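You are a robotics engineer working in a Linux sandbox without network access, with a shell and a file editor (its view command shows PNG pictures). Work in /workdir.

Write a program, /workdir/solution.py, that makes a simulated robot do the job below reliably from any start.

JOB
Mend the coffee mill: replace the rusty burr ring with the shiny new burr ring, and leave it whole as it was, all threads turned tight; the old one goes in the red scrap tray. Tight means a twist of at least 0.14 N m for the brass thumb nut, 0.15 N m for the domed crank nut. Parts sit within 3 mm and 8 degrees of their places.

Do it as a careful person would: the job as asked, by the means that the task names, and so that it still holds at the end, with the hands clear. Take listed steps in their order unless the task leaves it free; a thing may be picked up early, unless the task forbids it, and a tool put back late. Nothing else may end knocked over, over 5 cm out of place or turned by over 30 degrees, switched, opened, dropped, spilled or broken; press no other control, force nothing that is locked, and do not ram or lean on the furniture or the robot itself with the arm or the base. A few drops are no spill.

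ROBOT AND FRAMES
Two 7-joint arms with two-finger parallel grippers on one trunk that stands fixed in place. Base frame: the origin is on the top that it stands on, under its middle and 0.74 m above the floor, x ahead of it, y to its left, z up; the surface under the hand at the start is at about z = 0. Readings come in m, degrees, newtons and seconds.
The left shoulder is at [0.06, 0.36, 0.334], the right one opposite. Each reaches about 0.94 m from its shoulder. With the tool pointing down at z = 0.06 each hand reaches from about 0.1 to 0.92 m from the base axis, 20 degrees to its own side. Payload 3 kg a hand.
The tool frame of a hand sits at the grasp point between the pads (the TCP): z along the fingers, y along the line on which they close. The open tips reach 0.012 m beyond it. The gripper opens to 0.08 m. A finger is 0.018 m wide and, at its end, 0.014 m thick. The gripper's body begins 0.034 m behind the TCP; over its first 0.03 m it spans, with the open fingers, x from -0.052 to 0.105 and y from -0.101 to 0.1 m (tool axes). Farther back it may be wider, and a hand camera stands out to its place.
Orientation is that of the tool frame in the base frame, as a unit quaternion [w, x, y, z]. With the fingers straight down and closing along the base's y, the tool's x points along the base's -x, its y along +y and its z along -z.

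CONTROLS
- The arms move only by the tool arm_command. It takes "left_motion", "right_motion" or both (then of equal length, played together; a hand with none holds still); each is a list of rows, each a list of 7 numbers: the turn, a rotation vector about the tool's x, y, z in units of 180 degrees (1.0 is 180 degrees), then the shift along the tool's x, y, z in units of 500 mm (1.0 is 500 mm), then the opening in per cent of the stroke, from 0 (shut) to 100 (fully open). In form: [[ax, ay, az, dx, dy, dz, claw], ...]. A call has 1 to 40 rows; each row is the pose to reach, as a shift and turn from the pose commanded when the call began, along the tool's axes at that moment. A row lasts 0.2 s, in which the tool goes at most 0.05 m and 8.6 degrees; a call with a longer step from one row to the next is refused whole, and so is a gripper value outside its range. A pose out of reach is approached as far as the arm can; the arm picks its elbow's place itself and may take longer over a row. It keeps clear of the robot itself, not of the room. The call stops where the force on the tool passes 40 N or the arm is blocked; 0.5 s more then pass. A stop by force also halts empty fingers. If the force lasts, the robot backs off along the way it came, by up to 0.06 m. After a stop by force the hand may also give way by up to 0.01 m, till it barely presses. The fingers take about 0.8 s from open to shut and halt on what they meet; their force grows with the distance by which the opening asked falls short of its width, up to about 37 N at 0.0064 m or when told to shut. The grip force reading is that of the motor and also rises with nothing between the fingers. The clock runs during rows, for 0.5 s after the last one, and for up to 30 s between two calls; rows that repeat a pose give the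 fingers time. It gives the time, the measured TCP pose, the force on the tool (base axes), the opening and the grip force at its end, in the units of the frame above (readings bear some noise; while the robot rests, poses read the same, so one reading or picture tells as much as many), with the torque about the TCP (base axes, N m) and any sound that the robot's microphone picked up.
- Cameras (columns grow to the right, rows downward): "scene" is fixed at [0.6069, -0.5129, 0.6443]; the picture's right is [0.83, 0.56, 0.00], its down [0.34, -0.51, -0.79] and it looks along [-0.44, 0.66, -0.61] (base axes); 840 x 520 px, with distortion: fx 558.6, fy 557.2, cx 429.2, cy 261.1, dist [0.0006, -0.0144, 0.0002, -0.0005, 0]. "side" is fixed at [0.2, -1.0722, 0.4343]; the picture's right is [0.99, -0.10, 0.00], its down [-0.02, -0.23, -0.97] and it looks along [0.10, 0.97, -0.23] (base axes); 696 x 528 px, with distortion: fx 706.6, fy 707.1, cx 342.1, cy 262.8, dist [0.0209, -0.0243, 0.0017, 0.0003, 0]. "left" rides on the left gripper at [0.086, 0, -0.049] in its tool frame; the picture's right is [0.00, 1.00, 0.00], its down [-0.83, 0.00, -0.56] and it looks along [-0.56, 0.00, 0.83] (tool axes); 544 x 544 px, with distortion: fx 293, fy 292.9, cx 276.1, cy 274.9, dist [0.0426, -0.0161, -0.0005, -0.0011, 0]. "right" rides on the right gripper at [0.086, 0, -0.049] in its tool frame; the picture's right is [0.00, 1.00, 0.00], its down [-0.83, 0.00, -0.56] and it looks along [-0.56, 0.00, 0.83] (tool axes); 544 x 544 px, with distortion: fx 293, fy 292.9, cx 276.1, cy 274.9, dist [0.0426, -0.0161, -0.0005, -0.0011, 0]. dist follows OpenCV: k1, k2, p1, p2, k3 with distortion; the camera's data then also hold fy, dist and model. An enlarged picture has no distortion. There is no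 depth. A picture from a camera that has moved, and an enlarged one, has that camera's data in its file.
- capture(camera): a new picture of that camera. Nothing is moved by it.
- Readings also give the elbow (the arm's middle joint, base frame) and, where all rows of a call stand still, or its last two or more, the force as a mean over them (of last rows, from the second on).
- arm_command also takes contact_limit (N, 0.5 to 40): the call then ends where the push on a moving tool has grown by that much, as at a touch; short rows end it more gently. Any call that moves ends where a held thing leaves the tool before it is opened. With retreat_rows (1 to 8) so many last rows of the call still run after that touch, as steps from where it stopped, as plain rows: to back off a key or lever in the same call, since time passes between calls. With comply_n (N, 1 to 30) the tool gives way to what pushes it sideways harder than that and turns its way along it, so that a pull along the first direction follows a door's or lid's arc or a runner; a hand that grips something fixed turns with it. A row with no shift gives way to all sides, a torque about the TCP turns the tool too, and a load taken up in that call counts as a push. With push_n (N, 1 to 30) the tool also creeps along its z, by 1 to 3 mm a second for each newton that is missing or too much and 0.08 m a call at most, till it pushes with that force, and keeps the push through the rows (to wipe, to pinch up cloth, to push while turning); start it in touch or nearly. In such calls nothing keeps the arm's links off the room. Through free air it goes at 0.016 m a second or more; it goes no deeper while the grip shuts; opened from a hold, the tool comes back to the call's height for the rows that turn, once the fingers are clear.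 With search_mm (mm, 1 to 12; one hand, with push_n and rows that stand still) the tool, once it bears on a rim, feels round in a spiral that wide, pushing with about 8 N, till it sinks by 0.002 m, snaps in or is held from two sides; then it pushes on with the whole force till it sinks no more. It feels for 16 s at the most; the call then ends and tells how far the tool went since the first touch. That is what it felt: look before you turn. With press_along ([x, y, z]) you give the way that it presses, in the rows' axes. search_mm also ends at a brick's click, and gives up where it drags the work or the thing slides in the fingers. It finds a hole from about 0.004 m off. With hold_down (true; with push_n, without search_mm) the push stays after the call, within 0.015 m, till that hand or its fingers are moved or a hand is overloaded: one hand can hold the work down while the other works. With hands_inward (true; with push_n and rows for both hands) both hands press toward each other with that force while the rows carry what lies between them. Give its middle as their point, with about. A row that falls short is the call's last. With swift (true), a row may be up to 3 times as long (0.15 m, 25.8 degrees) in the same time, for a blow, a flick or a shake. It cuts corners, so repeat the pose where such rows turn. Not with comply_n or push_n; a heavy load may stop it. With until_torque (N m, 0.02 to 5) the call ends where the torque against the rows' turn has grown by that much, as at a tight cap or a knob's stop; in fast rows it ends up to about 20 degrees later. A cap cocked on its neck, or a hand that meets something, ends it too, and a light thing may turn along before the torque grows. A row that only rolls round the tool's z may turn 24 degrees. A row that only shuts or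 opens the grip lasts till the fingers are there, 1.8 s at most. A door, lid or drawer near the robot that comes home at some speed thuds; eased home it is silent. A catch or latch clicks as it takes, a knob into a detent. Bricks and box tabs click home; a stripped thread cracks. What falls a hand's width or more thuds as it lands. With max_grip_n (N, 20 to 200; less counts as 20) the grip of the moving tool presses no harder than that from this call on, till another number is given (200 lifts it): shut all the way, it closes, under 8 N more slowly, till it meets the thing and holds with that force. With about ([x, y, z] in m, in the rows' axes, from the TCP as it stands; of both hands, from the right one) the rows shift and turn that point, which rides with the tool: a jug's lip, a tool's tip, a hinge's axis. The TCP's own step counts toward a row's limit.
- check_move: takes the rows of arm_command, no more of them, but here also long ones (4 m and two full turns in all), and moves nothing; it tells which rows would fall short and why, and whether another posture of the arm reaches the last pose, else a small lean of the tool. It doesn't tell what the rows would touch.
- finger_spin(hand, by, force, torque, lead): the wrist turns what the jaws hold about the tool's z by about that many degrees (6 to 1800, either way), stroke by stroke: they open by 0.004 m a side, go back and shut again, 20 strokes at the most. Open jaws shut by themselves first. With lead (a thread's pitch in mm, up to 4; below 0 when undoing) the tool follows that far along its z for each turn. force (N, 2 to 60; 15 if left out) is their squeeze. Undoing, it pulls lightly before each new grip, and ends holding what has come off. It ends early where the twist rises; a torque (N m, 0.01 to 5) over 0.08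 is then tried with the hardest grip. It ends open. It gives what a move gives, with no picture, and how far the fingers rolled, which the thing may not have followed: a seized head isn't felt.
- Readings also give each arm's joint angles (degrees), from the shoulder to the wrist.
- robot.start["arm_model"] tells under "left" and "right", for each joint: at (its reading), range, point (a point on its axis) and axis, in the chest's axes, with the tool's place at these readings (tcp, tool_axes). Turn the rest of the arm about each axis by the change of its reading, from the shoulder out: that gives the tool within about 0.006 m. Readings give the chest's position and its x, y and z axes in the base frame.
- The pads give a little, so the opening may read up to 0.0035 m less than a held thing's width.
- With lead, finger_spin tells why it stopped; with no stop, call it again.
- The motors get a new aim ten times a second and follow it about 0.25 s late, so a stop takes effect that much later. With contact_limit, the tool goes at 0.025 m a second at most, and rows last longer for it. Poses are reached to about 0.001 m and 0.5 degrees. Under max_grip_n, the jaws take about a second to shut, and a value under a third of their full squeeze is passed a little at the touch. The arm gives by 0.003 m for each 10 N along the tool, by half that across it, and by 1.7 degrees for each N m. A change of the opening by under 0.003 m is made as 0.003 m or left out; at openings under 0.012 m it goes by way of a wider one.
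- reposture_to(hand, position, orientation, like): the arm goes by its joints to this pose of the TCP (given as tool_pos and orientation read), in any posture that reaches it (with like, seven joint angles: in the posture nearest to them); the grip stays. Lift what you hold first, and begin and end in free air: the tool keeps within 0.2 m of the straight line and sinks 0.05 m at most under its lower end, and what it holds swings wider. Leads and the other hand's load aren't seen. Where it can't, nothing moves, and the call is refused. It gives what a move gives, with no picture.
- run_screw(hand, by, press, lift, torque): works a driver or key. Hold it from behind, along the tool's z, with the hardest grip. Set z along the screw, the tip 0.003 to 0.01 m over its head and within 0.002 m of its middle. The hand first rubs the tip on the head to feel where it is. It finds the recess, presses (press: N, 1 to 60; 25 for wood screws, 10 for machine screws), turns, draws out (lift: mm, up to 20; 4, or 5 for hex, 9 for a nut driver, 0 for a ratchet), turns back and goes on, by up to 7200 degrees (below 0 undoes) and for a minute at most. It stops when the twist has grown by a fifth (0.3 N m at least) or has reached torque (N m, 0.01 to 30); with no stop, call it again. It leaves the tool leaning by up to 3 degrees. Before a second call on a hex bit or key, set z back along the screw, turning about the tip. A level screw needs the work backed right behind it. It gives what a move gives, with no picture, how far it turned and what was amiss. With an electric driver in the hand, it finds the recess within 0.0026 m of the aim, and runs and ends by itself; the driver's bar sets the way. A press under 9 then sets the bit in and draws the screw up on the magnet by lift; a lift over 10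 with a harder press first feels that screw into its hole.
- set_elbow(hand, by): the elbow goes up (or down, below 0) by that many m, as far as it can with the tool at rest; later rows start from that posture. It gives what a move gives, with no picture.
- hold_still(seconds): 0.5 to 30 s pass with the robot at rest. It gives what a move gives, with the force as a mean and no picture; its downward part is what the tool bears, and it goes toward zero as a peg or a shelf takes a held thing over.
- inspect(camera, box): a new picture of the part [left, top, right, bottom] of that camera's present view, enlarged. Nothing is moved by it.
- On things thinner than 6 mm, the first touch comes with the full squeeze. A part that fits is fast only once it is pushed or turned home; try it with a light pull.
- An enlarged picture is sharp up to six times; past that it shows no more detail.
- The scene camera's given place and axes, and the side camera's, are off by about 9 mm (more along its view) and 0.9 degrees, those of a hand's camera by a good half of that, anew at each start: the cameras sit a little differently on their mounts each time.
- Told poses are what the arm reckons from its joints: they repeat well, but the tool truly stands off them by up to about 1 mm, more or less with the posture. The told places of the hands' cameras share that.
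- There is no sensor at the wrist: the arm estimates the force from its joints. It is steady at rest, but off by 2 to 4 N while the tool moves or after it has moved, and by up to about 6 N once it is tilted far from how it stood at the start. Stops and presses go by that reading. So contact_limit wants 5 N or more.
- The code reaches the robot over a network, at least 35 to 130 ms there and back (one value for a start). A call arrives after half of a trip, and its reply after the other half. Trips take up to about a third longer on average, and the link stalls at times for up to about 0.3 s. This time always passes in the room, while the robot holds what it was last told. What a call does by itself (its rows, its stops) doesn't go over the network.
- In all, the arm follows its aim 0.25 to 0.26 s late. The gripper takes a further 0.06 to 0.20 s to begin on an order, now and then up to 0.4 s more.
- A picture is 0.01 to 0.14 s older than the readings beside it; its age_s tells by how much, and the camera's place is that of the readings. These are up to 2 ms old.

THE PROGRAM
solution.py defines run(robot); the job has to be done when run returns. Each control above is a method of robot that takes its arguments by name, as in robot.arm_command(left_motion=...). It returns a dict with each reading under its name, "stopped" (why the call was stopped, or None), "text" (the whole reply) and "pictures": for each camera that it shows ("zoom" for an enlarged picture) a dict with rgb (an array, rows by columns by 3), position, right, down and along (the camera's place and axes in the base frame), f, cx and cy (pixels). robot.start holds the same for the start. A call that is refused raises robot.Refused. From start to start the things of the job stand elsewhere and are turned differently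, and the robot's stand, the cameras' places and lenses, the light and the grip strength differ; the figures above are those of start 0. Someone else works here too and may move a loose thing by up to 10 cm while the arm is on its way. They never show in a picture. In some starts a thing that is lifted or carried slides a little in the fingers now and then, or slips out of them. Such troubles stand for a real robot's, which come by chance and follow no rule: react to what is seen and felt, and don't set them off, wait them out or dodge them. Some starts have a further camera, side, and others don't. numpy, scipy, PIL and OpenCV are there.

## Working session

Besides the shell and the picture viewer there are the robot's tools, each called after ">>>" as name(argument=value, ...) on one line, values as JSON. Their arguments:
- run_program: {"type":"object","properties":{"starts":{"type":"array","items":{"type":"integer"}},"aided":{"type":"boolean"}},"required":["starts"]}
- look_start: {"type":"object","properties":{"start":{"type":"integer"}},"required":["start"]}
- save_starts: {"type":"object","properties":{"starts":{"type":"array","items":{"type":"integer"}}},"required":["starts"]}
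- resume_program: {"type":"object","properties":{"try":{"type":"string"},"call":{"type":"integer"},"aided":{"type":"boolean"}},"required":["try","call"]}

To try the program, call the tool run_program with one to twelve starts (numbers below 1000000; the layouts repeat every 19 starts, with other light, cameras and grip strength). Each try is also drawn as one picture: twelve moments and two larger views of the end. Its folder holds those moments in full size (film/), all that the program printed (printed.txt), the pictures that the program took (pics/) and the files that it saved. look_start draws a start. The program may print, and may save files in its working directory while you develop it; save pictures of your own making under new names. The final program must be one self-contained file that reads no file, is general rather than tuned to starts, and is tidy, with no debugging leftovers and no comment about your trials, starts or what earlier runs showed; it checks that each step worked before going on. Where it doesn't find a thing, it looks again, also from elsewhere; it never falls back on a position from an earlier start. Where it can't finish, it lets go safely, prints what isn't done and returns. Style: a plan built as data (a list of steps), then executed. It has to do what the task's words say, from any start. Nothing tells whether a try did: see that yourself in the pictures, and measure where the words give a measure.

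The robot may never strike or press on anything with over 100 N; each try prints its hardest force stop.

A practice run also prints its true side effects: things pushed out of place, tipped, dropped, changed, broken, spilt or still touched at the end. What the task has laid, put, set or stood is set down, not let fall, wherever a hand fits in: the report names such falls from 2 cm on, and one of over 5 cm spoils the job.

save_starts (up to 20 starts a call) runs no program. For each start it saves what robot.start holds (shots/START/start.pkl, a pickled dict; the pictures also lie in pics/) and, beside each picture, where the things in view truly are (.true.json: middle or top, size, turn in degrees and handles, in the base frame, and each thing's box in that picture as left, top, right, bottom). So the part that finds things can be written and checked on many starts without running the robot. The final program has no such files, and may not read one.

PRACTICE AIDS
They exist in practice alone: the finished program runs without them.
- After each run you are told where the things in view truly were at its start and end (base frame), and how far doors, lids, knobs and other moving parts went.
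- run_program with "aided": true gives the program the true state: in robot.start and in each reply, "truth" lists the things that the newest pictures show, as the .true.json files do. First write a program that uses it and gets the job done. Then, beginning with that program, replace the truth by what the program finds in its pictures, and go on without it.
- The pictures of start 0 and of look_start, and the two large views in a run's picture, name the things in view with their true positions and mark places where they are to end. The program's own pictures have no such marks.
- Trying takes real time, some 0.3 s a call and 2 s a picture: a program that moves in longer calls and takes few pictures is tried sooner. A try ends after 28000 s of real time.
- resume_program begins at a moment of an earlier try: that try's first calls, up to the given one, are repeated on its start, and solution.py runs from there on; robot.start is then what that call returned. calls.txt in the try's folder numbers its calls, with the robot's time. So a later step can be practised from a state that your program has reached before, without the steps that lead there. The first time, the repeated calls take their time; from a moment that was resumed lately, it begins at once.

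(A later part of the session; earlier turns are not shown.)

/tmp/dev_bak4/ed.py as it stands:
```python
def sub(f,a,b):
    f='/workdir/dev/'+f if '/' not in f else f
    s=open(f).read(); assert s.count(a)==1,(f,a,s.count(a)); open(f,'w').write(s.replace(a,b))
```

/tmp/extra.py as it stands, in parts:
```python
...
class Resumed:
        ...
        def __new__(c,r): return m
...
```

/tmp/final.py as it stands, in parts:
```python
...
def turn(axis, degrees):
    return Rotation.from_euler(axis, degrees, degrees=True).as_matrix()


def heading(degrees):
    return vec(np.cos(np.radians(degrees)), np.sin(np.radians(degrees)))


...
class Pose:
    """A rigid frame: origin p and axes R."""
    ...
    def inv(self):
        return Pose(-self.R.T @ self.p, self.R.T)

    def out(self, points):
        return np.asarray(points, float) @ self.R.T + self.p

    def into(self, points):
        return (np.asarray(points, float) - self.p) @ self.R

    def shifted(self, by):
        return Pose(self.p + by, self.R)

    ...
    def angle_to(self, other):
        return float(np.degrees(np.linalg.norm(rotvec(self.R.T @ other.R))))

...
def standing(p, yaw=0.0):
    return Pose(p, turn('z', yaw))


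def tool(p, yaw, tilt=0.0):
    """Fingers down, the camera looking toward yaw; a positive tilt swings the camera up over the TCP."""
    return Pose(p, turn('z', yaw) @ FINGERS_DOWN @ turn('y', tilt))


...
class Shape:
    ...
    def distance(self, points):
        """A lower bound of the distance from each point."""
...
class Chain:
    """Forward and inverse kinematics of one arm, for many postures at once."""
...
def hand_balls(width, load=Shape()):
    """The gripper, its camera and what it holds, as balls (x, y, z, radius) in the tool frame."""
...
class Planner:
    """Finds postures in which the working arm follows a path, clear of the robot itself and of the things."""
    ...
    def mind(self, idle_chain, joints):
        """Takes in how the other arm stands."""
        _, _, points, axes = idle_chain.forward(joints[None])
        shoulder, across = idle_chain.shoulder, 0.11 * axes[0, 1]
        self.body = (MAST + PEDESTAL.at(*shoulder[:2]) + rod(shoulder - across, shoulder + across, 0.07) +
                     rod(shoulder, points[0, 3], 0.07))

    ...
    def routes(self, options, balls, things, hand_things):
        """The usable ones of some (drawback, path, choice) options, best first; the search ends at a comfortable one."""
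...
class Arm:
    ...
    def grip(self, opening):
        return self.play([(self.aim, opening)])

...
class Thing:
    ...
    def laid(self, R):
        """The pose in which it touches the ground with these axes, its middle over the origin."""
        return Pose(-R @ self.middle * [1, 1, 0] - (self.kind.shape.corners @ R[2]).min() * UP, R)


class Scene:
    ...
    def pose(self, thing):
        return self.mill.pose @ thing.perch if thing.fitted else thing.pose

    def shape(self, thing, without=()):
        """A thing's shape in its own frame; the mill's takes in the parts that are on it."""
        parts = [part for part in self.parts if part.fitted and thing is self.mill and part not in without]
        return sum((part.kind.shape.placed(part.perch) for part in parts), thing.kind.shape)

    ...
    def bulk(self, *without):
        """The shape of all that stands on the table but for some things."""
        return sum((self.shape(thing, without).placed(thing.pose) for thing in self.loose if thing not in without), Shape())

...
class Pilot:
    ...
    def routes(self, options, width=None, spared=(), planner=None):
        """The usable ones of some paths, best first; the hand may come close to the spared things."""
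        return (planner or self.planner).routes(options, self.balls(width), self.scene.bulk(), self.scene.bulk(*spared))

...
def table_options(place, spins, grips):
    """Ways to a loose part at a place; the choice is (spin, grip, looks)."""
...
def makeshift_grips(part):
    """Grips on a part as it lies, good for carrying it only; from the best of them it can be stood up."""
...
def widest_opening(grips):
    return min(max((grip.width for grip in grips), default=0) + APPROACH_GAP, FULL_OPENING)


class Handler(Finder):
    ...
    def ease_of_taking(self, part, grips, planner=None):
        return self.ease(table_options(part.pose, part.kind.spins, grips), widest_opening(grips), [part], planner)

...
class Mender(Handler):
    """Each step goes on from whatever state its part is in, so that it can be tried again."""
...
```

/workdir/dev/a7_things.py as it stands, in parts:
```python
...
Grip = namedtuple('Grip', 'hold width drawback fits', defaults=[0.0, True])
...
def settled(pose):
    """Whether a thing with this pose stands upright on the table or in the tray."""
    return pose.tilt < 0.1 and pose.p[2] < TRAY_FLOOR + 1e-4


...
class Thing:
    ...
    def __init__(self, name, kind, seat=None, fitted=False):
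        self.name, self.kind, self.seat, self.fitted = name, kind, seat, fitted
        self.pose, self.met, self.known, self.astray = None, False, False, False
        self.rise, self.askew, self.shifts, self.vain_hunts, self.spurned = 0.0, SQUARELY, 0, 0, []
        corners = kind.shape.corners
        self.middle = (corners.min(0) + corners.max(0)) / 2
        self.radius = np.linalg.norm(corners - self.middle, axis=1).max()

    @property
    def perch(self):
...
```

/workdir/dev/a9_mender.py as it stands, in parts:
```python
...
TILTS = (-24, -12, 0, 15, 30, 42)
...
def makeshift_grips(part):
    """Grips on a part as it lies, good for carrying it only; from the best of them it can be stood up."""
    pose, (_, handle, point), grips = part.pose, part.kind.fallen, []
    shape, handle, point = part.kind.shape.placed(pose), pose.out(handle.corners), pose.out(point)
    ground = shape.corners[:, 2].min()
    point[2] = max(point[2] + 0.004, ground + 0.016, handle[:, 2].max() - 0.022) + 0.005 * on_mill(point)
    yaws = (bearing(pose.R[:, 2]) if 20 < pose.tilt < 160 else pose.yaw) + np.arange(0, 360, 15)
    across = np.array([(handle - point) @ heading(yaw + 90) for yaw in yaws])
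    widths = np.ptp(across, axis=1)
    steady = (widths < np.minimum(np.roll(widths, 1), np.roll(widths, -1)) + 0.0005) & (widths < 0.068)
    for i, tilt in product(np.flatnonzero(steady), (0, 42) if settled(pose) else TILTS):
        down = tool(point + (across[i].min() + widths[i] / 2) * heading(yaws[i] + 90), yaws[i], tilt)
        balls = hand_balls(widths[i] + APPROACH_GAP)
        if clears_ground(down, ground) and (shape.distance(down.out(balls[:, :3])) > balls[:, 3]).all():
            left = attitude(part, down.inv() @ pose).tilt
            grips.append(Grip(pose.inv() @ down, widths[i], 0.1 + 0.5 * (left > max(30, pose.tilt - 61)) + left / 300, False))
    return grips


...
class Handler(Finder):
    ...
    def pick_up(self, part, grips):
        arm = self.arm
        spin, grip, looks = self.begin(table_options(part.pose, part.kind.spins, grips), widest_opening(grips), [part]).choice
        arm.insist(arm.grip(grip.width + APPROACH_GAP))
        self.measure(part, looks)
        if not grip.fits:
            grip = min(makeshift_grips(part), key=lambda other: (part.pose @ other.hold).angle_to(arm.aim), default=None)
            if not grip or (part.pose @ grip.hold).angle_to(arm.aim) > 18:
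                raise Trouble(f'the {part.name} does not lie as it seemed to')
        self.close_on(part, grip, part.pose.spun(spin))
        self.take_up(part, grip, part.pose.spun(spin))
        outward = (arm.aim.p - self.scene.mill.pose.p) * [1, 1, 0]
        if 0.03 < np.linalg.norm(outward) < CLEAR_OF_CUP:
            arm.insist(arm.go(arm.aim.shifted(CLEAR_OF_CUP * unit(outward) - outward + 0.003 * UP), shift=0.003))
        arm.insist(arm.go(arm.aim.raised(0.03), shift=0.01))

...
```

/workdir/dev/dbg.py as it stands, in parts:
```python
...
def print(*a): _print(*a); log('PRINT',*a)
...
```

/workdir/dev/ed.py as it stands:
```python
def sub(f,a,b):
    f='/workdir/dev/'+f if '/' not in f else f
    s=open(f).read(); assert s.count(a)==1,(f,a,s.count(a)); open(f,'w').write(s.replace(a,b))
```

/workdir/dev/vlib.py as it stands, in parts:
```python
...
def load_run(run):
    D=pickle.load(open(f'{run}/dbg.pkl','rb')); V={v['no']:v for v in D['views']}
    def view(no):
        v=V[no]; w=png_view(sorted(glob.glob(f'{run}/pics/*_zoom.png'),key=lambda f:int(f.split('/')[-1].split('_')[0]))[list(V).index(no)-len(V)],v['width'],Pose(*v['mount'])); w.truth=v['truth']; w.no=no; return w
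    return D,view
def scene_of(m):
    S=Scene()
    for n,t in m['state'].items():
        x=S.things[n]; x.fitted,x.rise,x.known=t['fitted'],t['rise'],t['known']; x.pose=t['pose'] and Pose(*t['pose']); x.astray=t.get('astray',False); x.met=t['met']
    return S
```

View /workdir/runs/058_start72/film.png

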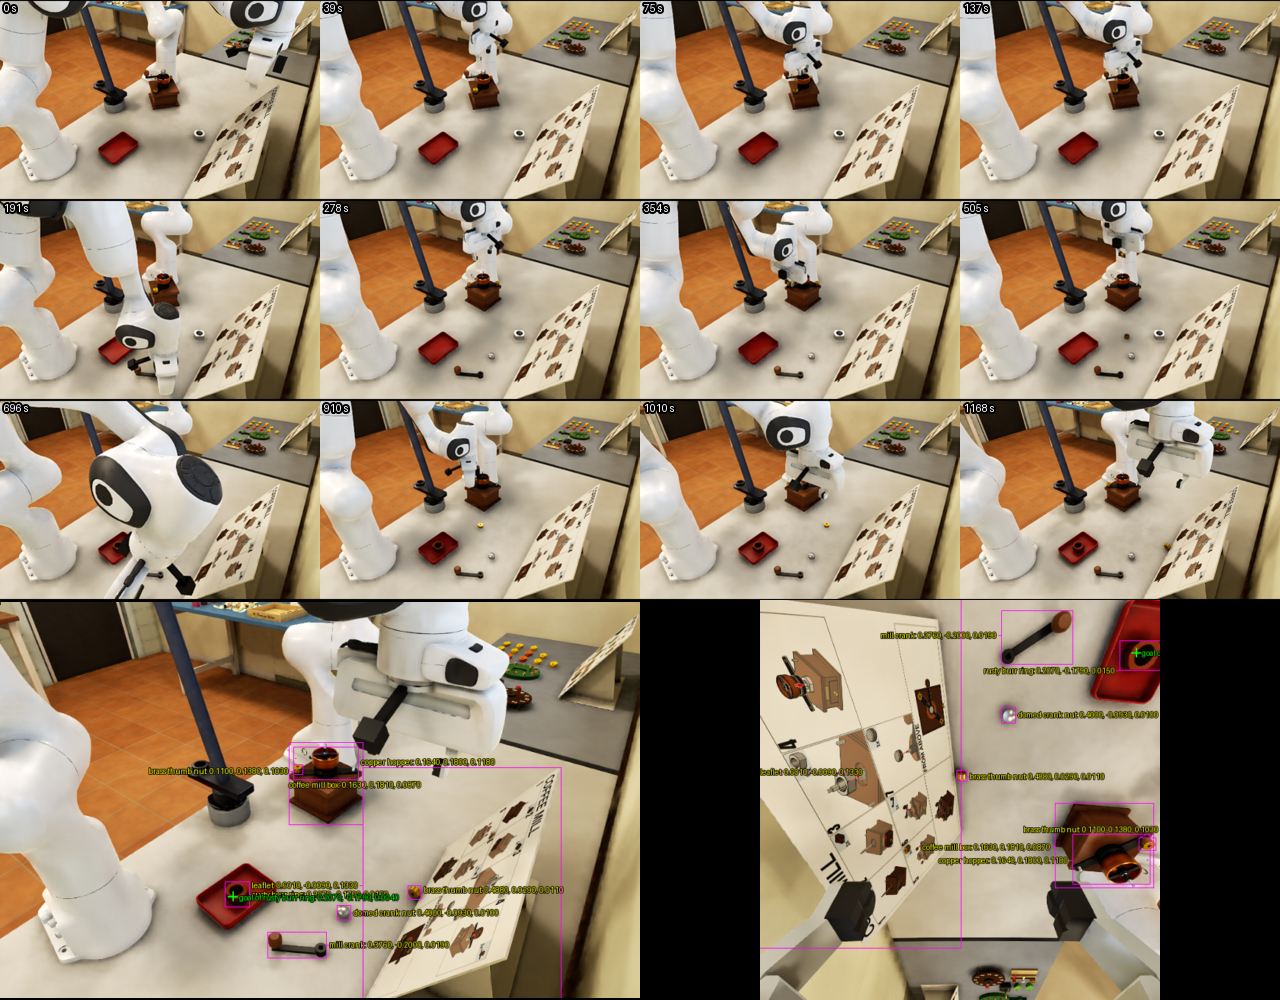

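```bash
cd /workdir; sed -n '/call 462/,/call 607/p' runs/058_start72/log.txt | grep -v '^    #' | cut -c1-200 | head -150; cat dev/dbg.py | head -120
```

```text
STEP refit second thumb nut call 462 t933.8
  =ease_if_turned  0 1.88
  =ease_of_taking second thumb nut 1 grips 1.99 0
  pick_up second thumb nut 
  travel  merit 1.99 to (0.2683,0.0169,0.2600|-30.2,180.0) end (0.2683,0.0169,0.2600|-90.2,180.0) q[ 60. -14.   1. 146.   0.  48. -89.]
  =best_match second thumb nut (0.2681,0.0165,0.0000|89.8,0.0) ([468, 470], 0.59) was (0.2683,0.0169,0.0000|89.8,0.0)
        T thumb[([0.11, 0.138, 0.103], -73.0, 0), ([0.268, 0.016, 0.008], -40.0, 0)]
  =check_load  second thumb nut fresh inside [ 0.3 -0.  -0.4][0. 0. 0.] seen [-0.9  0.3 -0.8][ 0.1 -0.8  0.1] ([475], 0.73)
        T thumb[([0.11, 0.138, 0.103], -73.0, 0), ([0.268, 0.015, 0.038], -40.0, 0)]
  insert second thumb nut 
  travel  merit 1.98 to (0.1625,0.1805,0.2600|-33.6,180.0) end (0.2154,0.2232,0.1140|171.4,180.0) q[ 78.   5.   1. 123.  -0.  51. -67.]
        T thumb[([0.11, 0.138, 0.103], -73.0, 0), ([0.268, 0.015, 0.068], -40.0, 0)]
        T thumb[([0.11, 0.138, 0.103], -73.0, 0), ([0.268, 0.016, 0.255], -40.0, 0)]
        T thumb[([0.11, 0.138, 0.103], -73.0, 0), ([0.359, 0.088, 0.008], -167.0, 180)]
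PRINT screw on the second thumb nut: the right arm was stopped: stopped (right hand): the held thing left the tool; the commanded pose is now the measured one
  recover  
STEP refit second thumb nut call 481 t955.6
  =ease_if_turned  0 1.88
  find second thumb nut 
  hunt second thumb nut 
  travel  merit 1.64 to (0.1425,0.1458,0.3150|-120.0,180.0) end (0.1825,0.1458,0.3150|-60.0,180.0) q[ 78.  -5.   2. 127.   0.  58.  21.]
  =locate second thumb nut at [0.163 0.18  0.11 ] (0.2154,0.2171,0.1050|170.5,91.7) mid [0.2234 0.2162 0.1048] ([487, 489], np.float64(0.3)) 10s
  travel  merit 1.99 to (0.1641,0.0070,0.2600|-120.0,180.0) end (0.3281,0.0509,0.2600|-30.0,180.0) q[ 75. -24.  -1. 155.  -1.  49.  15.]
  =locate second thumb nut at [0.224 0.111 0.   ] (0.2108,0.0953,0.0043|90.2,50.9) mid [0.2109 0.1015 0.0094] ([495, 497], np.float64(0.14)) 6s
  travel  merit 1.97 to (0.2832,0.1213,0.4600|-170.0,158.0) end (0.2832,0.1213,0.4600|-170.0,158.0) q[59.  4. -1. 94. 16. 97. 48.]
  travel  merit 1.98 to (0.3291,-0.1396,0.4600|-170.0,158.0) end (0.3291,-0.1396,0.4600|-170.0,158.0) q[ 35. -25.  -1. 123.   9. 102.  24.]
  travel  merit 1.95 to (0.3291,0.2004,0.4600|-170.0,158.0) end (0.3291,0.2004,0.4600|-170.0,158.0) q[ 61.  23.  -3.  67.  18. 104.  50.]
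  =guesses second thumb nut ['(0.3560,0.0880,0.0000|0.0,0.0)', '(0.7680,-0.5320,0.0000|0.0,0.0)', '(0.7640,0.4200,0.0000|0.0,0.0)']
  travel  merit 1.99 to (0.2360,0.0880,0.2600|180.0,180.0) end (0.3560,-0.0320,0.2600|-90.0,180.0) q[ 68.  -6.   1. 137.   0.  49.  68.]
  =locate second thumb nut at [0.356 0.088 0.   ] (0.3589,0.0882,0.0154|-178.0,179.5) mid [0.3589 0.0883 0.0074] ([518, 520], np.float64(0.79)) 8s
  shift second thumb nut 
  =ease_of_taking second thumb nut 144 grips 1.37 0
  pick_up second thumb nut 
  travel  merit 1.37 to (0.3589,0.0884,0.2600|-88.0,138.0) end (0.3589,0.0884,0.2600|-88.0,138.0) q[ 62.  26.   3.  94. -19.  99. -24.]
  =best_match second thumb nut (0.3582,0.0887,0.0154|-178.7,179.5) ([526], 0.86) was (0.3589,0.0882,0.0154|-178.0,179.5)
        T thumb[([0.11, 0.138, 0.103], -73.0, 0), ([0.358, 0.088, 0.008], -166.0, 180)]
  =check_load  second thumb nut fresh inside [0.2 0.  0.6][0. 0. 0.] seen [ 0.4  0.3 -0.8][-0.1  0.6  0.1] ([531], 0.82)
        T thumb[([0.11, 0.138, 0.103], -73.0, 0), ([0.359, 0.087, 0.038], -166.0, 180)]
  park  
  travel  merit 1.91 to (0.3640,0.1048,0.2600|-90.0,156.0) end (0.3640,0.1048,0.0201|-90.0,156.0) q[ 61.   0.  -5. 136.  30.  27. -59.]
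        T thumb[([0.11, 0.138, 0.103], -73.0, 0), ([0.358, 0.086, 0.068], -166.0, 180)]
        T thumb[([0.11, 0.138, 0.103], -73.0, 0), ([0.359, 0.087, 0.252], -166.0, 180)]
        T thumb[([0.11, 0.138, 0.103], -73.0, 0), ([0.364, 0.111, 0.256], -175.0, 114)]
  =check_load  second thumb nut  inside [0.2 0.  0.5][0. 0. 0.] seen [ 0.4  0.3 -0.8][-0.1  0.9  0.2] ([538], 0.84)
        T thumb[([0.11, 0.138, 0.103], -73.0, 0), ([0.364, 0.111, 0.073], -175.0, 114)]
        T thumb[([0.11, 0.138, 0.103], -73.0, 0), ([0.364, 0.111, 0.032], -175.0, 114)]
        T thumb[([0.11, 0.138, 0.103], -73.0, 0), ([0.364, 0.112, 0.013], -175.0, 114)]
  =lower  err [-0.1  0.3 -0.8] F[ 2.1  0.1 -0.2] second thumb nut
        T thumb[([0.11, 0.138, 0.103], -73.0, 0), ([0.369, 0.106, 0.011], 178.0, 90)]
  find second thumb nut 
  hunt second thumb nut 
  travel  merit 1.99 to (0.2439,0.1123,0.2600|180.0,180.0) end (0.3639,-0.0077,0.2600|-90.0,180.0) q[ 68.  -2.   1. 132.   0.  50.  69.]
  =locate second thumb nut at [0.364 0.112 0.   ] (0.3683,0.0986,0.0108|-102.2,90.7) mid [0.3687 0.1066 0.0107] ([550, 552], np.float64(0.76)) 8s
  shift second thumb nut 
  =ease_of_taking second thumb nut 24 grips 1.68 0
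  pick_up second thumb nut 
  travel  merit 1.68 to (0.3689,0.1106,0.2600|-92.8,138.0) end (0.3689,0.1106,0.2600|-92.8,138.0) q[ 62.  31.   2.  84. -17. 103. -22.]
  =best_match second thumb nut (0.3679,0.0989,0.0108|-101.8,90.7) ([558], 0.73) was (0.3683,0.0986,0.0108|-102.2,90.7)
  =check_load  second thumb nut fresh inside [ 0.1 -0.  -0.3][-0. -0.  0.] seen [-0.7  0.1 -0.6][-0.  -0.7  0. ] ([563], 0.79)
        T thumb[([0.11, 0.138, 0.103], -73.0, 0), ([0.369, 0.106, 0.041], 178.0, 90)]
  park  
  travel  merit 1.91 to (0.3640,0.1094,0.2600|-90.0,156.0) end (0.3640,0.1094,0.0186|-90.0,156.0) q[ 51.   1.   5. 135.  30.  27. -58.]
        T thumb[([0.11, 0.138, 0.103], -73.0, 0), ([0.369, 0.106, 0.07], 178.0, 90)]
        T thumb[([0.11, 0.138, 0.103], -73.0, 0), ([0.368, 0.106, 0.256], 178.0, 90)]
        T thumb[([0.11, 0.138, 0.103], -73.0, 0), ([0.364, 0.112, 0.254], -167.0, 24)]
  =check_load  second thumb nut  inside [ 0.1 -0.  -0.3][-0. -0. -0.] seen [-0.7  0.2 -0.6][-0.1 -0.7 -0. ] ([570], 0.86)
        T thumb[([0.11, 0.138, 0.103], -73.0, 0), ([0.436, 0.037, 0.011], 171.0, 90)]
PRINT screw on the second thumb nut: the right arm was stopped: stopped in row 5 (right hand): the held thing left the tool; the commanded pose is now the measured one
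  recover  
        T thumb[([0.11, 0.138, 0.103], -73.0, 0), ([0.488, 0.029, 0.011], -5.0, 90)]
STEP refit second thumb nut call 574 t1092.3
  =ease_if_turned  0 1.88
  find second thumb nut 
  hunt second thumb nut 
  travel  merit 1.99 to (0.2438,0.1120,0.2600|180.0,180.0) end (0.3638,-0.0080,0.2600|-90.0,180.0) q[ 68.  -2.   1. 132.   0.  50.  69.]
  =locate second thumb nut at [0.364 0.112 0.   ] (0.3206,0.1474,0.0000|0.0,0.0) mid [0.3206 0.1474 0.008 ] ([580, 582], np.float64(0.0)) 8s
  travel  merit 1.96 to (0.4229,0.1224,0.4600|-170.0,158.0) end (0.4229,0.1224,0.4600|-170.0,158.0) q[ 49.  22.  -2.  68.  15. 107.  40.]
  travel  merit 1.98 to (0.3291,-0.1396,0.4600|-170.0,158.0) end (0.3291,-0.1396,0.4600|-170.0,158.0) q[ 35. -25.  -1. 123.   9. 102.  24.]
  travel  merit 1.95 to (0.3291,0.2004,0.4600|-170.0,158.0) end (0.3291,0.2004,0.4600|-170.0,158.0) q[ 61.  23.  -3.  67.  18. 104.  50.]
  =guesses second thumb nut ['(0.4840,0.0280,0.0000|0.0,0.0)', '(0.7680,-0.5320,0.0000|0.0,0.0)', '(0.7640,0.4360,0.0000|0.0,0.0)']
  travel  merit 1.99 to (0.3640,0.0280,0.2600|180.0,180.0) end (0.4840,-0.0920,0.2600|-90.0,180.0) q[ 51.  -4.   1. 135.   0.  49.  52.]
  =locate second thumb nut at [0.484 0.028 0.   ] (0.4885,0.0373,0.0110|86.0,91.2) mid [0.4877 0.0293 0.0109] ([603, 605], np.float64(0.81)) 6s
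  shift second thumb nut 
  =ease_of_taking second thumb nut 24 grips -9.00 0
  =ease_of_taking second thumb nut 24 grips -9.00 1
  pick_up second thumb nut 
PRINT screw on the second thumb nut: the hand finds no way there
  recover  
STEP refit second thumb nut call 607 t1142.9


# ---- debugging wrappers (development only)
import builtins,traceback,pickle,time,functools
_print=builtins.print
def log(*a):
    with open('log.txt','a') as f: _print(*a,file=f)
def print(*a): _print(*a); log('PRINT',*a)
_S=dict(calls=0,t=0,truth={},views=[],depth=0,robot=None,mender=None)
def _p(P): return 'None' if P is None else f'({P.p[0]:.4f},{P.p[1]:.4f},{P.p[2]:.4f}|{P.yaw:.1f},{P.tilt:.1f})'
def _d(P): return f'{(P.p*1000).round(1)}{np.degrees(rotvec(P.R)).round(1)}'
_SH={'coffee mill box':'box','shiny new burr ring':'new','rusty burr ring':'rusty','copper hopper':'hopper','mill crank':'crank','brass thumb nut':'thumb','domed crank nut':'dome','red scrap tray':'tray','leaflet':'leaf'}
class Spy:
    def __init__(s,r): s._r=r; s.start=_S['start']=r.start; s.Refused=r.Refused
    def __getattr__(s,n):
        f=getattr(s._r,n)
        def g(**k):
            try: r=f(**k)
            except s.Refused as e: log('  REFUSED',n,str(e)[:200]); raise
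            _S['calls']+=1; _S['t']=r.get('time',_S['t'])
            if n=='check_move':
                if 'fall short' in r['text']: log('  CHECK',r['text'][:260].replace('\n',' '))
                return r
            ex=' | '.join(l for l in r['text'].split('\n') if not l.startswith(('left_','right_','chest','time','head','stops so far'))).split('joints allow')[0]
            if n!='inspect':
                h='left' if 'left_motion' in k or k.get('hand')=='left' else 'right'; m=k.get(h+'_motion',[])
                log(f"    #{_S['calls']} t{_S['t']} {h[0].upper()}{n[:3]}{len(m)} p{np.round(r[h+'_tool_pos'],4).tolist()} F{r[h+'_ft_force']} Tz{r[h+'_wrist_torque'][2]} w{r[h+'_gripper_width']} g{r[h+'_gripper_force']} J{np.round(r[h+'_joint angles']).astype(int).tolist()}",r['stopped'] or '',ex[:200] if len(ex)>12 else '')
            ch=[]; seen={}
            for x in r.get('truth',[]):
                if x['name'] in _SH:
                    nm=_SH[x['name']]; seen.setdefault(nm,[]).append((x.get('centre'),x.get('yaw'),x.get('tilt')))
            for nm,v in seen.items():
                if _S['truth'].get(nm)!=v: ch.append(f'{nm}{v}'); _S['truth'][nm]=v
            if ch: log('        T',' '.join(ch))
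            return r
        return g
def _wrap(cls,name,pre=None,post=None):
    f=getattr(cls,name)
    @functools.wraps(f)
    def g(s,*a,**k):
        if _S.get('quiet'): return f(s,*a,**k)
        nm=' '.join(x.name for x in a if isinstance(x,Thing))
        if pre: log(f'  {name} {nm}',pre(s,*a,**k) if callable(pre) else '')
        t0=time.process_time(); r=f(s,*a,**k)
        if post: log(f'  ={name} {nm}',post(s,r,*a,**k))
        return r
    setattr(cls,name,g); return g
_look=Arm.look
def look(s,*a,**k):
    v=_look(s,*a,**k); v.no=_S['calls']; _S['views'].append(dict(no=v.no,width=s.width,mount=(s.mount.p,s.mount.R),truth=dict(_S['truth']))); return v
Arm.look=look
_match=match; _M=[]
def match(views,shape,pose,freedom,reach,others=Shape(),mount_play=np.zeros(6)):
    r=_match(views,shape,pose,freedom,reach,others,mount_play); nos=[v.no for v in views]; _S['best']=(nos,max(round(r[1],2),_S['best'][1] if _S.get('best',[0])[0]==nos else 0)); _S['last']=(nos,round(r[1],2)); return r
def _state():
    m=_S['mender']; return {n:dict(met=t.met,fitted=t.fitted,rise=t.rise,known=t.known,astray=t.astray,pose=t.pose and (t.pose.p,t.pose.R)) for n,t in m.scene.things.items()}
def _rec(kind,thing,pose,**k):
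    m=_S['mender']; _M.append(dict(kind=kind,name=thing.name,views=_S['last'][0],support=_S['last'][1],pose=(pose.p,pose.R),state=_state(),load=m.load and (m.load.part.name,m.load.inside.p,m.load.inside.R),**k))
    return ''
_wrap(Mender,'best_match',post=lambda s,r,t,*a:_rec('best',t,r[0])+f"{_p(r[0])} {_S['last']} was {_p(t.pose)}")
_wrap(Mender,'guesses',post=lambda s,r,t,*a:[_p(x) for x in r])
_wrap(Mender,'calibrate',True,post=lambda s,r:f"{_p(s.scene.mill.pose)} {_d(NOMINAL_MOUNT.inv()@s.arm.mount)} {_S['last']}")
_wrap(Mender,'travel',lambda s,r:f'merit {r.merit:.2f} to {_p(r.path[0])} end {_p(r.path[-1])} q{np.degrees(r.posture).round()}')
_wrap(Mender,'check_load',post=lambda s,r,*a:(_S.update(last=_S['best']) or '')+_rec('hand',s.load.part,s.load.seen)+f"{s.load.part.name} {'fresh' if a else ''} inside {_d(s.load.inside@s.load.grip.hold)} seen {_d(s.load.seen@s.load.grip.hold)} {_S['last']}")
_wrap(Arm,'resists',post=lambda s,r,t:f'{t:.3f} {r}'); _wrap(Mender,'change_arms',True)
_wrap(Mender,'lower',post=lambda s,r,g:f'err {(((s.arm.pose@s.load.inside).p-g.p)*1000).round(1)} F{s.arm.force} {s.load.part.name}')
_wrap(Mender,'confirm',post=lambda s,r,p,l:f"{_d(r)} {_S['best']}")
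_wrap(Mender,'ease_if_turned',post=lambda s,r,w:f'{w} {r:.2f}'); _wrap(Mender,'ease_of_taking',post=lambda s,r,p,g,*a:f'{len(g)} grips {r:.2f} {len(a)}')
_locate=Finder.locate
def locate(s,part,views,spot,reach):
    _S['quiet']=True; t0=time.process_time()
    try: r=_locate(s,part,views,spot,reach)
    finally: _S['quiet']=False
    _S['last']=([v.no for v in views],round(r[1],2))
    if r[0]: _rec('locate',part,r[0],spot=spot,reach=reach)
    log(f"  =locate {part.name} at {spot.round(3)} {_p(r[0])} mid {r[0] and r[0].out(part.middle).round(4)} {_S['last']} {time.process_time()-t0:.0f}s"); return r
Finder.locate=locate
_wrap(Arm,'feel_in',True)
for _n in ('take_off','pick_up','park','insert','unscrew','screw_down','find','recover','hunt','shift','turn_mill'): _wrap(Mender,_n,True)
def _step(f,i):
    def g(m,*a):
        _S['mender']=m; _S['step']=i; log(f"STEP {getattr(f,'func',f).__name__} {a[0].name if a else ''} call {_S['calls']} t{_S['t']}")
        pickle.dump(_dump(m),open(f"state_{_S['calls']}.pkl",'wb'))
        return f(m,*a)
    return g
def _dump(m):
    P=lambda x:x and (x.p,x.R)
    return dict(things={n:dict(fitted=t.fitted,rise=t.rise,known=t.known,met=t.met,astray=t.astray,pose=P(t.pose)) for n,t in m.scene.things.items()},mount=P(m.right.mount),aim=P(m.arm.aim),opening=m.arm.opening,bare=np.packbits(m.bare),
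        load=m.load and (m.load.part.name,P(m.load.grip.hold),tuple(m.load.grip[1:]),P(m.load.inside),P(m.load.seen)),step=_S.get('step'),first_yaw=m.scene.first_yaw,model={k:_S['start'][k] for k in('arm_model','chest position','chest axes')})
PLAN=[(w,_step(f,i),n) for i,(w,f,n) in enumerate(PLAN)]
_run=run
def run(robot):
    try: _run(Spy(robot))
    except Exception: print('EXC',traceback.format_exc()[-700:])
    if _S['mender']: pickle.dump(_dump(_S['mender']),open(f"state_{_S['calls']}.pkl",'wb'))
    log('END',_S['t'],_S['calls']); pickle.dump(dict(views=_S['views'],matches=_M),open('dbg.pkl','wb'))
```

```bash
cd /workdir; cat > /tmp/t1.py <<'EOF'
import os
os.environ['OMP_NUM_THREADS']='1'
exec(open('/workdir/dev/vlib.py').read())
D,view=load_run('/workdir/runs/058_start72')
ST=pickle.load(open('/workdir/runs/058_start72/state_607.pkl','rb'))
m=[m for m in D['matches'] if m['kind']=='locate'][-1]
F=Mender.__new__(Mender); F.scene=S=scene_of(m); F.load=None
ch=Chain(ST['model'],'right'); F.planner=Planner(ch); F.planner.mind(Chain(ST['model'],'left'),np.radians([-140,25,0,50,0,95,0]))
t=S.things[m['name']]; t.pose=Pose(*m['pose']); t.known=True
print(S.leaflet.pose.p,S.leaflet.pose.yaw, S.leaflet.pose.into(t.pose.out(t.middle)))
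G=makeshift_grips(t)
for g in G:
    d=(t.pose@g.hold); B=hand_balls(g.width+0.018); dist=S.bulk(t).distance(d.out(B[:,:3]))-B[:,3]
    print(round(d.yaw),round(d.tilt),round(g.width,4),round(g.drawback,2),round(dist.min()*1000,1),B[dist.argmin()].round(3).tolist())
t0=time.time(); print(F.ease_of_taking(t,G),time.time()-t0)
r=F.routes(table_options(t.pose,t.kind.spins,G),widest_opening(G),[t]); print([(round(x.merit,2),round(x.path[-2].tilt),round(x.path[-2].yaw)) for x in r[:5]])
EOF
python3 /tmp/t1.py; cat dev/vlib.py | head -40; cat shots/15/*/000_scene.true.json 2>/dev/null | head -0; python3 - <<'EOF'
import json,glob
for f in glob.glob('/workdir/shots/15/**/*scene*.true.json',recursive=True):
    d=json.load(open(f))
    for x in (d if isinstance(d,list) else d.get('things',d)):
        if 'leaflet' in str(x): print(x)
EOF
```

```text
[ 0.504 -0.016  0.   ] -84.00000000000003 [-0.04674973 -0.01145946  0.01085226]
84 156 0.022 0.9 -54.9 [0.0, 0.08, -0.055, 0.023]
84 168 0.022 0.86 -51.3 [0.0, 0.08, -0.055, 0.023]
84 180 0.022 0.82 -48.7 [0.0, 0.08, -0.055, 0.023]
84 165 0.022 0.77 -47.1 [0.0, 0.08, -0.055, 0.023]
84 150 0.022 0.72 -47.3 [0.0, 0.08, -0.055, 0.023]
84 138 0.022 0.18 -48.8 [0.0, 0.08, -0.055, 0.023]
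174 156 0.0164 0.9 1.6 [0.0, 0.024, 0.002, 0.01]
174 168 0.0164 0.9 1.9 [0.0, 0.024, 0.002, 0.01]
174 180 0.0164 0.9 -8.3 [-0.04, 0.0, -0.058, 0.018]
174 165 0.0164 0.9 -25.9 [-0.04, 0.0, -0.058, 0.018]
174 150 0.0164 0.9 -42.2 [-0.04, 0.0, -0.074, 0.018]
174 138 0.0164 0.9 -56.2 [-0.04, 0.0, -0.074, 0.018]
-96 156 0.022 0.18 -47.0 [0.0, -0.08, -0.055, 0.023]
-96 168 0.022 0.72 -47.3 [0.0, -0.08, -0.055, 0.023]
-96 180 0.022 0.76 -48.7 [0.0, -0.08, -0.055, 0.023]
-96 165 0.022 0.81 -52.1 [0.0, -0.08, -0.055, 0.023]
-96 150 0.022 0.86 -57.0 [0.0, -0.08, -0.055, 0.023]
-96 138 0.022 0.9 -61.8 [0.0, -0.08, -0.055, 0.023]
-6 156 0.0164 0.9 -58.1 [0.091, 0.0, -0.064, 0.021]
-6 168 0.0164 0.9 -72.1 [0.091, 0.0, -0.064, 0.021]
-6 180 0.0164 0.9 -55.0 [0.096, 0.0, -0.045, 0.01]
-6 165 0.0164 0.9 -31.2 [0.096, 0.0, -0.045, 0.01]
-6 150 0.0164 0.9 -4.8 [0.096, 0.0, -0.045, 0.01]
-6 138 0.0164 0.9 1.3 [0.0, -0.024, 0.002, 0.01]
-9.0 0.696784496307373
[]
import glob,json,pickle,time,os
for _f in sorted(glob.glob('/workdir/dev/a[0-9]_*.py')): exec(compile(open(_f).read(),_f,'exec'))
def load_views(f,tags=None):
    out=[]
    for v in pickle.load(open(f,'rb')):
        if tags and v['tag'] not in tags: continue
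        p=dict(v['pic'])
        if 'dist' in p:
            p['rgb']=cv2.undistort(p['rgb'],np.array([[p['f'],0,p['cx']],[0,p['fy'],p['cy']],[0,0,1]]),np.array(p['dist']))
        w=View(p,finger_shape(v['width']),NOMINAL_MOUNT); w.tag=v['tag']; w.truth=v.get('truth',[]); out.append(w)
    return out
def png_view(f,width,mount=NOMINAL_MOUNT):
    p=json.load(open(f.replace('.png','.json'))); p['rgb']=cv2.imread(f)[...,::-1].copy()
    if 'dist' in p: p['rgb']=cv2.undistort(p['rgb'],np.array([[p['f'],0,p['cx']],[0,p['fy'],p['cy']],[0,0,1]]),np.array(p['dist']))
    return View(p,finger_shape(width),mount)
def overlay(view,shapes,scale=1.5,gamma=0.7):
    im=cv2.resize((255*(view.image/255)**gamma).astype(np.uint8)[...,::-1],None,fx=scale,fy=scale,interpolation=cv2.INTER_CUBIC).copy()
    allS=sum(shapes,Shape())
    for s in shapes:
        pts,_=view.outline(s,allS,spacing=4)
        for u in view.pixels(pts): cv2.circle(im,(int(round(((u[0]+.5)*scale-.5)*16)),int(round(((u[1]+.5)*scale-.5)*16))),12,(0,255,0),-1,cv2.LINE_AA,4)
    return im
def sheet(ims,cols,f='/tmp/m.png'):
    ims=list(ims)+[np.zeros_like(ims[0])]*(-len(ims)%cols)
    cv2.imwrite(f,np.vstack([np.hstack(ims[i:i+cols]) for i in range(0,len(ims),cols)]))
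def ortho(view,pose,half,n=700,grid=0.005,gamma=0.7):
    g=(np.arange(n)-n/2)*2*half/n; X,Y=np.meshgrid(g,-g); P=pose.out(np.stack([X,Y,0*X],-1))
    im=cv2.remap((255*(view.image/255)**gamma).astype(np.uint8)[...,::-1],view.pixels(P).astype(np.float32),None,cv2.INTER_CUBIC).copy()
    k=int(half/grid)
    for i in range(-k,k+1):
        u=int(round(n/2+i*grid*n/2/half))
        for j in range(-k,k+1): cv2.circle(im,(u,int(round(n/2+j*grid*n/2/half))),2 if i*j==0 else 1,(0,255,0),-1)
        if i%2==0: cv2.putText(im,f'{i*grid*1000:.0f}',(u-8,12),0,0.4,(255,255,0),1)
    return im
def mill_truth(views):
    for v in views:
        for t in v.truth:
            if t['name']=='coffee mill box': return standing(vec(*t['centre'][:2]),t['yaw'])
def mdesc(m):
    d=NOMINAL_MOUNT.inv()@m; return f'{(d.p*1000).round(2)} {np.degrees(rotvec(d.R)).round(2)}'
{'name': 'leaflet', 'centre': [0.601, -0.009, 0.133], 'size': [0.42, 0.193, 0.265], 'yaw': -86.0, 'tilt': 0, 'foot_top_z': [0.0, 0.265], 'box': [544, 184, 756, 528]}
```

```bash
cd /workdir; cp -r dev /tmp/dev_bak5; python3 - <<'EOF'
exec(open('/workdir/dev/ed.py').read())
f='dev/a9_mender.py'
sub(f,'''    """Grips on a part as it lies, good for carrying it only; from the best of them it can be stood up."""''',
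'''    """Grips on a part as it lies, good for carrying it only.

    From the best of them it can be stood up; the skewed and off-centre ones get it away from what it lies against.
    """''')
sub(f,'''    for i, tilt in product(np.flatnonzero(steady), (0, 42) if settled(pose) else TILTS):
        down = tool(point + (across[i].min() + widths[i] / 2) * heading(yaws[i] + 90), yaws[i], tilt)
''','''    for i, tilt, aside in product(np.flatnonzero(steady | part.small), (0, 42) if settled(pose) else TILTS, (0, -0.006, 0.006)):
        down = tool(standing(point, yaws[i]).out((aside, across[i].min() + widths[i] / 2, 0)), yaws[i], tilt)
''')
sub(f,'''            grips.append(Grip(pose.inv() @ down, widths[i], 0.1 + 0.5 * (left > max(30, pose.tilt - 61)) + left / 300, False))
''','''            drawback = 0.1 + 0.5 * (left > max(30, pose.tilt - 61)) + left / 300 if steady[i] else 1.3
            grips.append(Grip(pose.inv() @ down, widths[i], drawback + 0.35 * bool(aside), False))
''')
sub(f,'''            grip = min(makeshift_grips(part), key=lambda other: (part.pose @ other.hold).angle_to(arm.aim), default=None)
''','''            grip = min(makeshift_grips(part), default=None, key=lambda other, planned=grip.hold: (
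                (part.pose @ other.hold).angle_to(arm.aim) + 1000 * np.linalg.norm(other.hold.p - planned.p)))
''')
sub('dev/a7_things.py','''        self.radius = np.linalg.norm(corners - self.middle, axis=1).max()
''','''        self.radius = np.linalg.norm(corners - self.middle, axis=1).max()
        self.small = bool(self.radius < 0.04)
''')
EOF
grep -n "radius [<>] 0.04" dev/a[0-9]*.py
```

```text
dev/a7_things.py:64:        self.small = bool(self.radius < 0.04)
dev/a8_worker.py:177:        turned = [guesses[0].spun(spin) for spin in range(-42, 43, 7) if thing.radius > 0.04]
dev/a8_worker.py:182:        period = 0 if thing.radius < 0.04 else thing.kind.period
dev/a8_worker.py:190:        spins = range(0, period, 20) if thing.kind.period and thing.radius < 0.04 else range(0, 360, period)
dev/a8_worker.py:191:        if thing.met and thing.radius > 0.04:
dev/a8_worker.py:193:        fit = self.wider_match if thing.radius > 0.04 else self.best_match
dev/a9_mender.py:156:                  for sunk in np.arange(-0.001, 0.016, 0.002) for tip in ((-0.09, 0, 0.09) if part.radius > 0.04 else (0,))]
```

```bash
cd /workdir; python3 - <<'EOF'
exec(open('/workdir/dev/ed.py').read())
f='dev/a8_worker.py'
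sub(f,"range(-42, 43, 7) if thing.radius > 0.04]","range(-42, 43, 7) if not thing.small]")
sub(f,"period = 0 if thing.radius < 0.04 else","period = 0 if thing.small else")
sub(f,"if thing.kind.period and thing.radius < 0.04 else","if thing.kind.period and thing.small else")
sub(f,"if thing.met and thing.radius > 0.04:","if thing.met and not thing.small:")
sub(f,"fit = self.wider_match if thing.radius > 0.04 else self.best_match","fit = self.best_match if thing.small else self.wider_match")
sub('dev/a9_mender.py',"((-0.09, 0, 0.09) if part.radius > 0.04 else (0,))","((0,) if part.small else (-0.09, 0, 0.09))")
EOF
cat > /tmp/t3.py <<'EOF'
import os
os.environ['OMP_NUM_THREADS']='1'
exec(open('/workdir/dev/vlib.py').read())
D,view=load_run('/workdir/runs/058_start72')
ST=pickle.load(open('/workdir/runs/058_start72/state_607.pkl','rb'))
m=[m for m in D['matches'] if m['kind']=='locate'][-1]
F=Mender.__new__(Mender); F.scene=S=scene_of(m); F.load=None
ch=Chain(ST['model'],'right'); F.planner=Planner(ch); F.planner.mind(Chain(ST['model'],'left'),np.radians([-140,25,0,50,0,95,0]))
t=S.things[m['name']]; t.pose=P=Pose(*m['pose']); t.known=True
L=S.leaflet.pose
cases=[('as is',P)]
for nm in ('second thumb nut','new burr ring','domed nut'):
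  t=S.things[nm]; keep=(t.pose,t.fitted); t.fitted=False; t.known=True
  for tip,roll in [(0,0),*t.kind.fallen.rests[:3]]:
    for yaw in (0,45,90,135,270):
        pose=standing(L.out((-0.1,-0.03,0)),L.yaw+yaw)@t.laid(turn('y',tip)@turn('z',roll))
        gap=-L.into(pose.out(t.kind.shape.corners))[:,1].max()
        t.pose=pose.shifted(L.R[:,1]*(gap+0.002))
        if tip in (0,180) and yaw and not t.kind.period: continue
        t0=time.time(); G=makeshift_grips(t); t1=time.time()
        r=F.routes(table_options(t.pose,t.kind.spins,G),widest_opening(G),[t])
        print(nm,tip,roll,yaw,len(G),[(round(x.merit,2),round(x.choice[1].drawback,2),round(x.path[2].tilt if len(x.path)==3 else x.path[-2].tilt)) for x in r[:1]],f'{t1-t0:.1f} {time.time()-t1:.1f}',flush=True)
  t.pose,t.fitted=keep
EOF
timeout 550 python3 /tmp/t3.py
```

```text
second thumb nut 0 0 0 144 [(np.float64(0.81), 0.1, 138)] 0.1 0.7
second thumb nut 45 0 0 432 [(np.float64(0.29), 0.75, 168)] 0.3 1.6
second thumb nut 45 0 45 432 [(np.float64(0.34), 0.72, 168)] 0.3 1.4
second thumb nut 45 0 90 432 [(np.float64(0.32), 0.71, 168)] 0.4 1.3
second thumb nut 45 0 135 432 [(np.float64(0.34), 0.72, 168)] 0.3 1.4
second thumb nut 45 0 270 432 [(np.float64(1.03), 0.1, 168)] 0.3 0.4
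second thumb nut 90 0 0 432 [(np.float64(0.12), 0.9, 168)] 0.3 1.5
second thumb nut 90 0 45 432 [(np.float64(-0.3), 1.3, 168)] 0.4 2.3
second thumb nut 90 0 90 432 [(np.float64(-0.23), 1.21, 168)] 0.4 2.0
second thumb nut 90 0 135 432 [(np.float64(-0.3), 1.3, 168)] 0.3 2.2
second thumb nut 90 0 270 432 [(np.float64(0.84), 0.18, 156)] 0.4 0.3
second thumb nut 180 0 0 432 [(np.float64(0.51), 0.48, 156)] 0.4 0.8
new burr ring 0 0 0 144 [(np.float64(0.45), 0.45, 138)] 0.1 1.0
new burr ring 0 0 45 144 [(np.float64(-0.44), 1.65, 180)] 0.1 2.7
new burr ring 0 0 90 144 [(np.float64(-0.41), 1.65, 180)] 0.1 2.7
new burr ring 0 0 135 144 [(np.float64(-0.44), 1.65, 180)] 0.1 2.7
new burr ring 0 0 270 144 [(np.float64(-0.41), 1.65, 180)] 0.1 2.9
new burr ring 90 15 0 432 [(np.float64(-0.22), 1.3, 180)] 0.4 2.8
new burr ring 90 15 45 430 [(np.float64(-0.2), 1.3, 180)] 0.4 2.8
new burr ring 90 15 90 432 [] 0.4 15.0
new burr ring 90 15 135 430 [(np.float64(-0.17), 1.3, 180)] 0.4 2.8
new burr ring 90 15 270 432 [] 0.4 14.8
new burr ring 90 45 0 432 [(np.float64(-0.17), 1.3, 180)] 0.4 3.0
new burr ring 90 45 45 430 [(np.float64(-0.17), 1.3, 180)] 0.4 3.0
new burr ring 90 45 90 432 [] 0.5 14.9
new burr ring 90 45 135 430 [(np.float64(-0.14), 1.3, 180)] 0.4 2.6
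new burr ring 90 45 270 432 [] 0.4 13.9
new burr ring 90 90 0 432 [(np.float64(-0.21), 1.3, 180)] 0.4 2.6
new burr ring 90 90 45 432 [(np.float64(-0.22), 1.3, 180)] 0.4 2.9
new burr ring 90 90 90 432 [] 0.4 14.5
new burr ring 90 90 135 432 [(np.float64(-0.19), 1.3, 180)] 0.4 2.7
new burr ring 90 90 270 432 [] 0.4 14.3
domed nut 0 0 0 144 [(np.float64(0.82), 0.1, 138)] 0.1 0.8
domed nut 48 0 0 432 [(np.float64(0.33), 0.76, 168)] 0.4 1.9
domed nut 48 0 45 432 [(np.float64(0.35), 0.73, 168)] 0.4 1.6
domed nut 48 0 90 432 [(np.float64(0.33), 0.72, 168)] 0.5 1.5
domed nut 48 0 135 432 [(np.float64(0.35), 0.73, 168)] 0.4 1.7
domed nut 48 0 270 432 [(np.float64(1.01), 0.1, 168)] 0.5 0.6
domed nut 90 0 0 432 [(np.float64(0.15), 0.9, 168)] 0.5 1.2
domed nut 90 0 45 432 [(np.float64(-0.27), 1.3, 168)] 0.4 2.6
domed nut 90 0 90 432 [(np.float64(-0.1), 1.21, 168)] 0.4 1.8
domed nut 90 0 135 432 [(np.float64(-0.27), 1.3, 168)] 0.4 2.5
domed nut 90 0 270 432 [(np.float64(0.84), 0.18, 156)] 0.5 0.3
domed nut 180 0 0 432 [(np.float64(0.54), 0.48, 156)] 0.4 0.8
```

```bash
cd /workdir; cat > /tmp/t4.py <<'EOF'
exec(open('/tmp/t3.py').read().split("cases=")[0])
t=S.things['new burr ring']; t.fitted=False; t.known=True
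for roll in (15,90):
  pose=standing(L.out((-0.1,-0.03,0)),L.yaw+90)@t.laid(turn('y',90)@turn('z',roll))
  gap=-L.into(pose.out(t.kind.shape.corners))[:,1].max()
  t.pose=pose.shifted(L.R[:,1]*(gap+0.002))
  print(L.into(t.pose.out(t.middle)))
  G=makeshift_grips(t); res=[]
  for g in G:
    d=(t.pose@g.hold); B=hand_balls(widest_opening(G)); dist=S.bulk(t).distance(d.out(B[:,:3]))-B[:,3]
    res.append((round(dist.min()*1000,1),round(d.yaw),round(d.tilt),round(g.width,4),round(g.drawback,2),B[dist.argmin()].round(3).tolist(),L.into(d.p).round(3)))
  for r in sorted(res,key=lambda r:-r[0])[:6]: print(r)
EOF
python3 /tmp/t4.py
```

```text
[-0.1        -0.009       0.02202311]
(np.float64(0.0), 171, 168, np.float64(0.0458), 1.65, [0.0, -0.039, 0.002, 0.01], array([-0.101, -0.013,  0.026]))
(np.float64(-0.1), -9, 150, np.float64(0.0458), 1.65, [0.0, 0.039, 0.002, 0.01], array([-0.101, -0.013,  0.026]))
(np.float64(-0.1), -9, 138, np.float64(0.0458), 1.65, [0.0, 0.039, 0.002, 0.01], array([-0.101, -0.013,  0.026]))
(np.float64(-0.1), 171, 156, np.float64(0.0458), 1.65, [0.0, -0.039, 0.002, 0.01], array([-0.101, -0.013,  0.026]))
(np.float64(-0.6), 6, 138, np.float64(0.0416), 1.25, [0.0, 0.039, 0.002, 0.01], array([-0.1  , -0.001,  0.026]))
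(np.float64(-0.6), 21, 138, np.float64(0.0458), 1.65, [0.0, 0.039, 0.002, 0.01], array([-0.099, -0.013,  0.026]))
[-0.1   -0.009  0.018]
(np.float64(-1.9), 171, 168, np.float64(0.0497), 1.65, [0.0, -0.041, 0.002, 0.01], array([-0.101, -0.013,  0.022]))
(np.float64(-2.0), 171, 156, np.float64(0.0497), 1.65, [0.0, -0.041, 0.002, 0.01], array([-0.101, -0.013,  0.022]))
(np.float64(-2.1), -9, 150, np.float64(0.0497), 1.65, [0.0, 0.041, 0.002, 0.01], array([-0.101, -0.013,  0.022]))
(np.float64(-2.1), -9, 138, np.float64(0.0497), 1.65, [0.0, 0.041, 0.002, 0.01], array([-0.101, -0.013,  0.022]))
(np.float64(-3.3), 21, 138, np.float64(0.0497), 1.65, [0.0, 0.041, 0.002, 0.01], array([-0.099, -0.013,  0.022]))
(np.float64(-3.4), 21, 150, np.float64(0.0497), 1.65, [0.0, 0.041, 0.002, 0.01], array([-0.099, -0.013,  0.022]))
```

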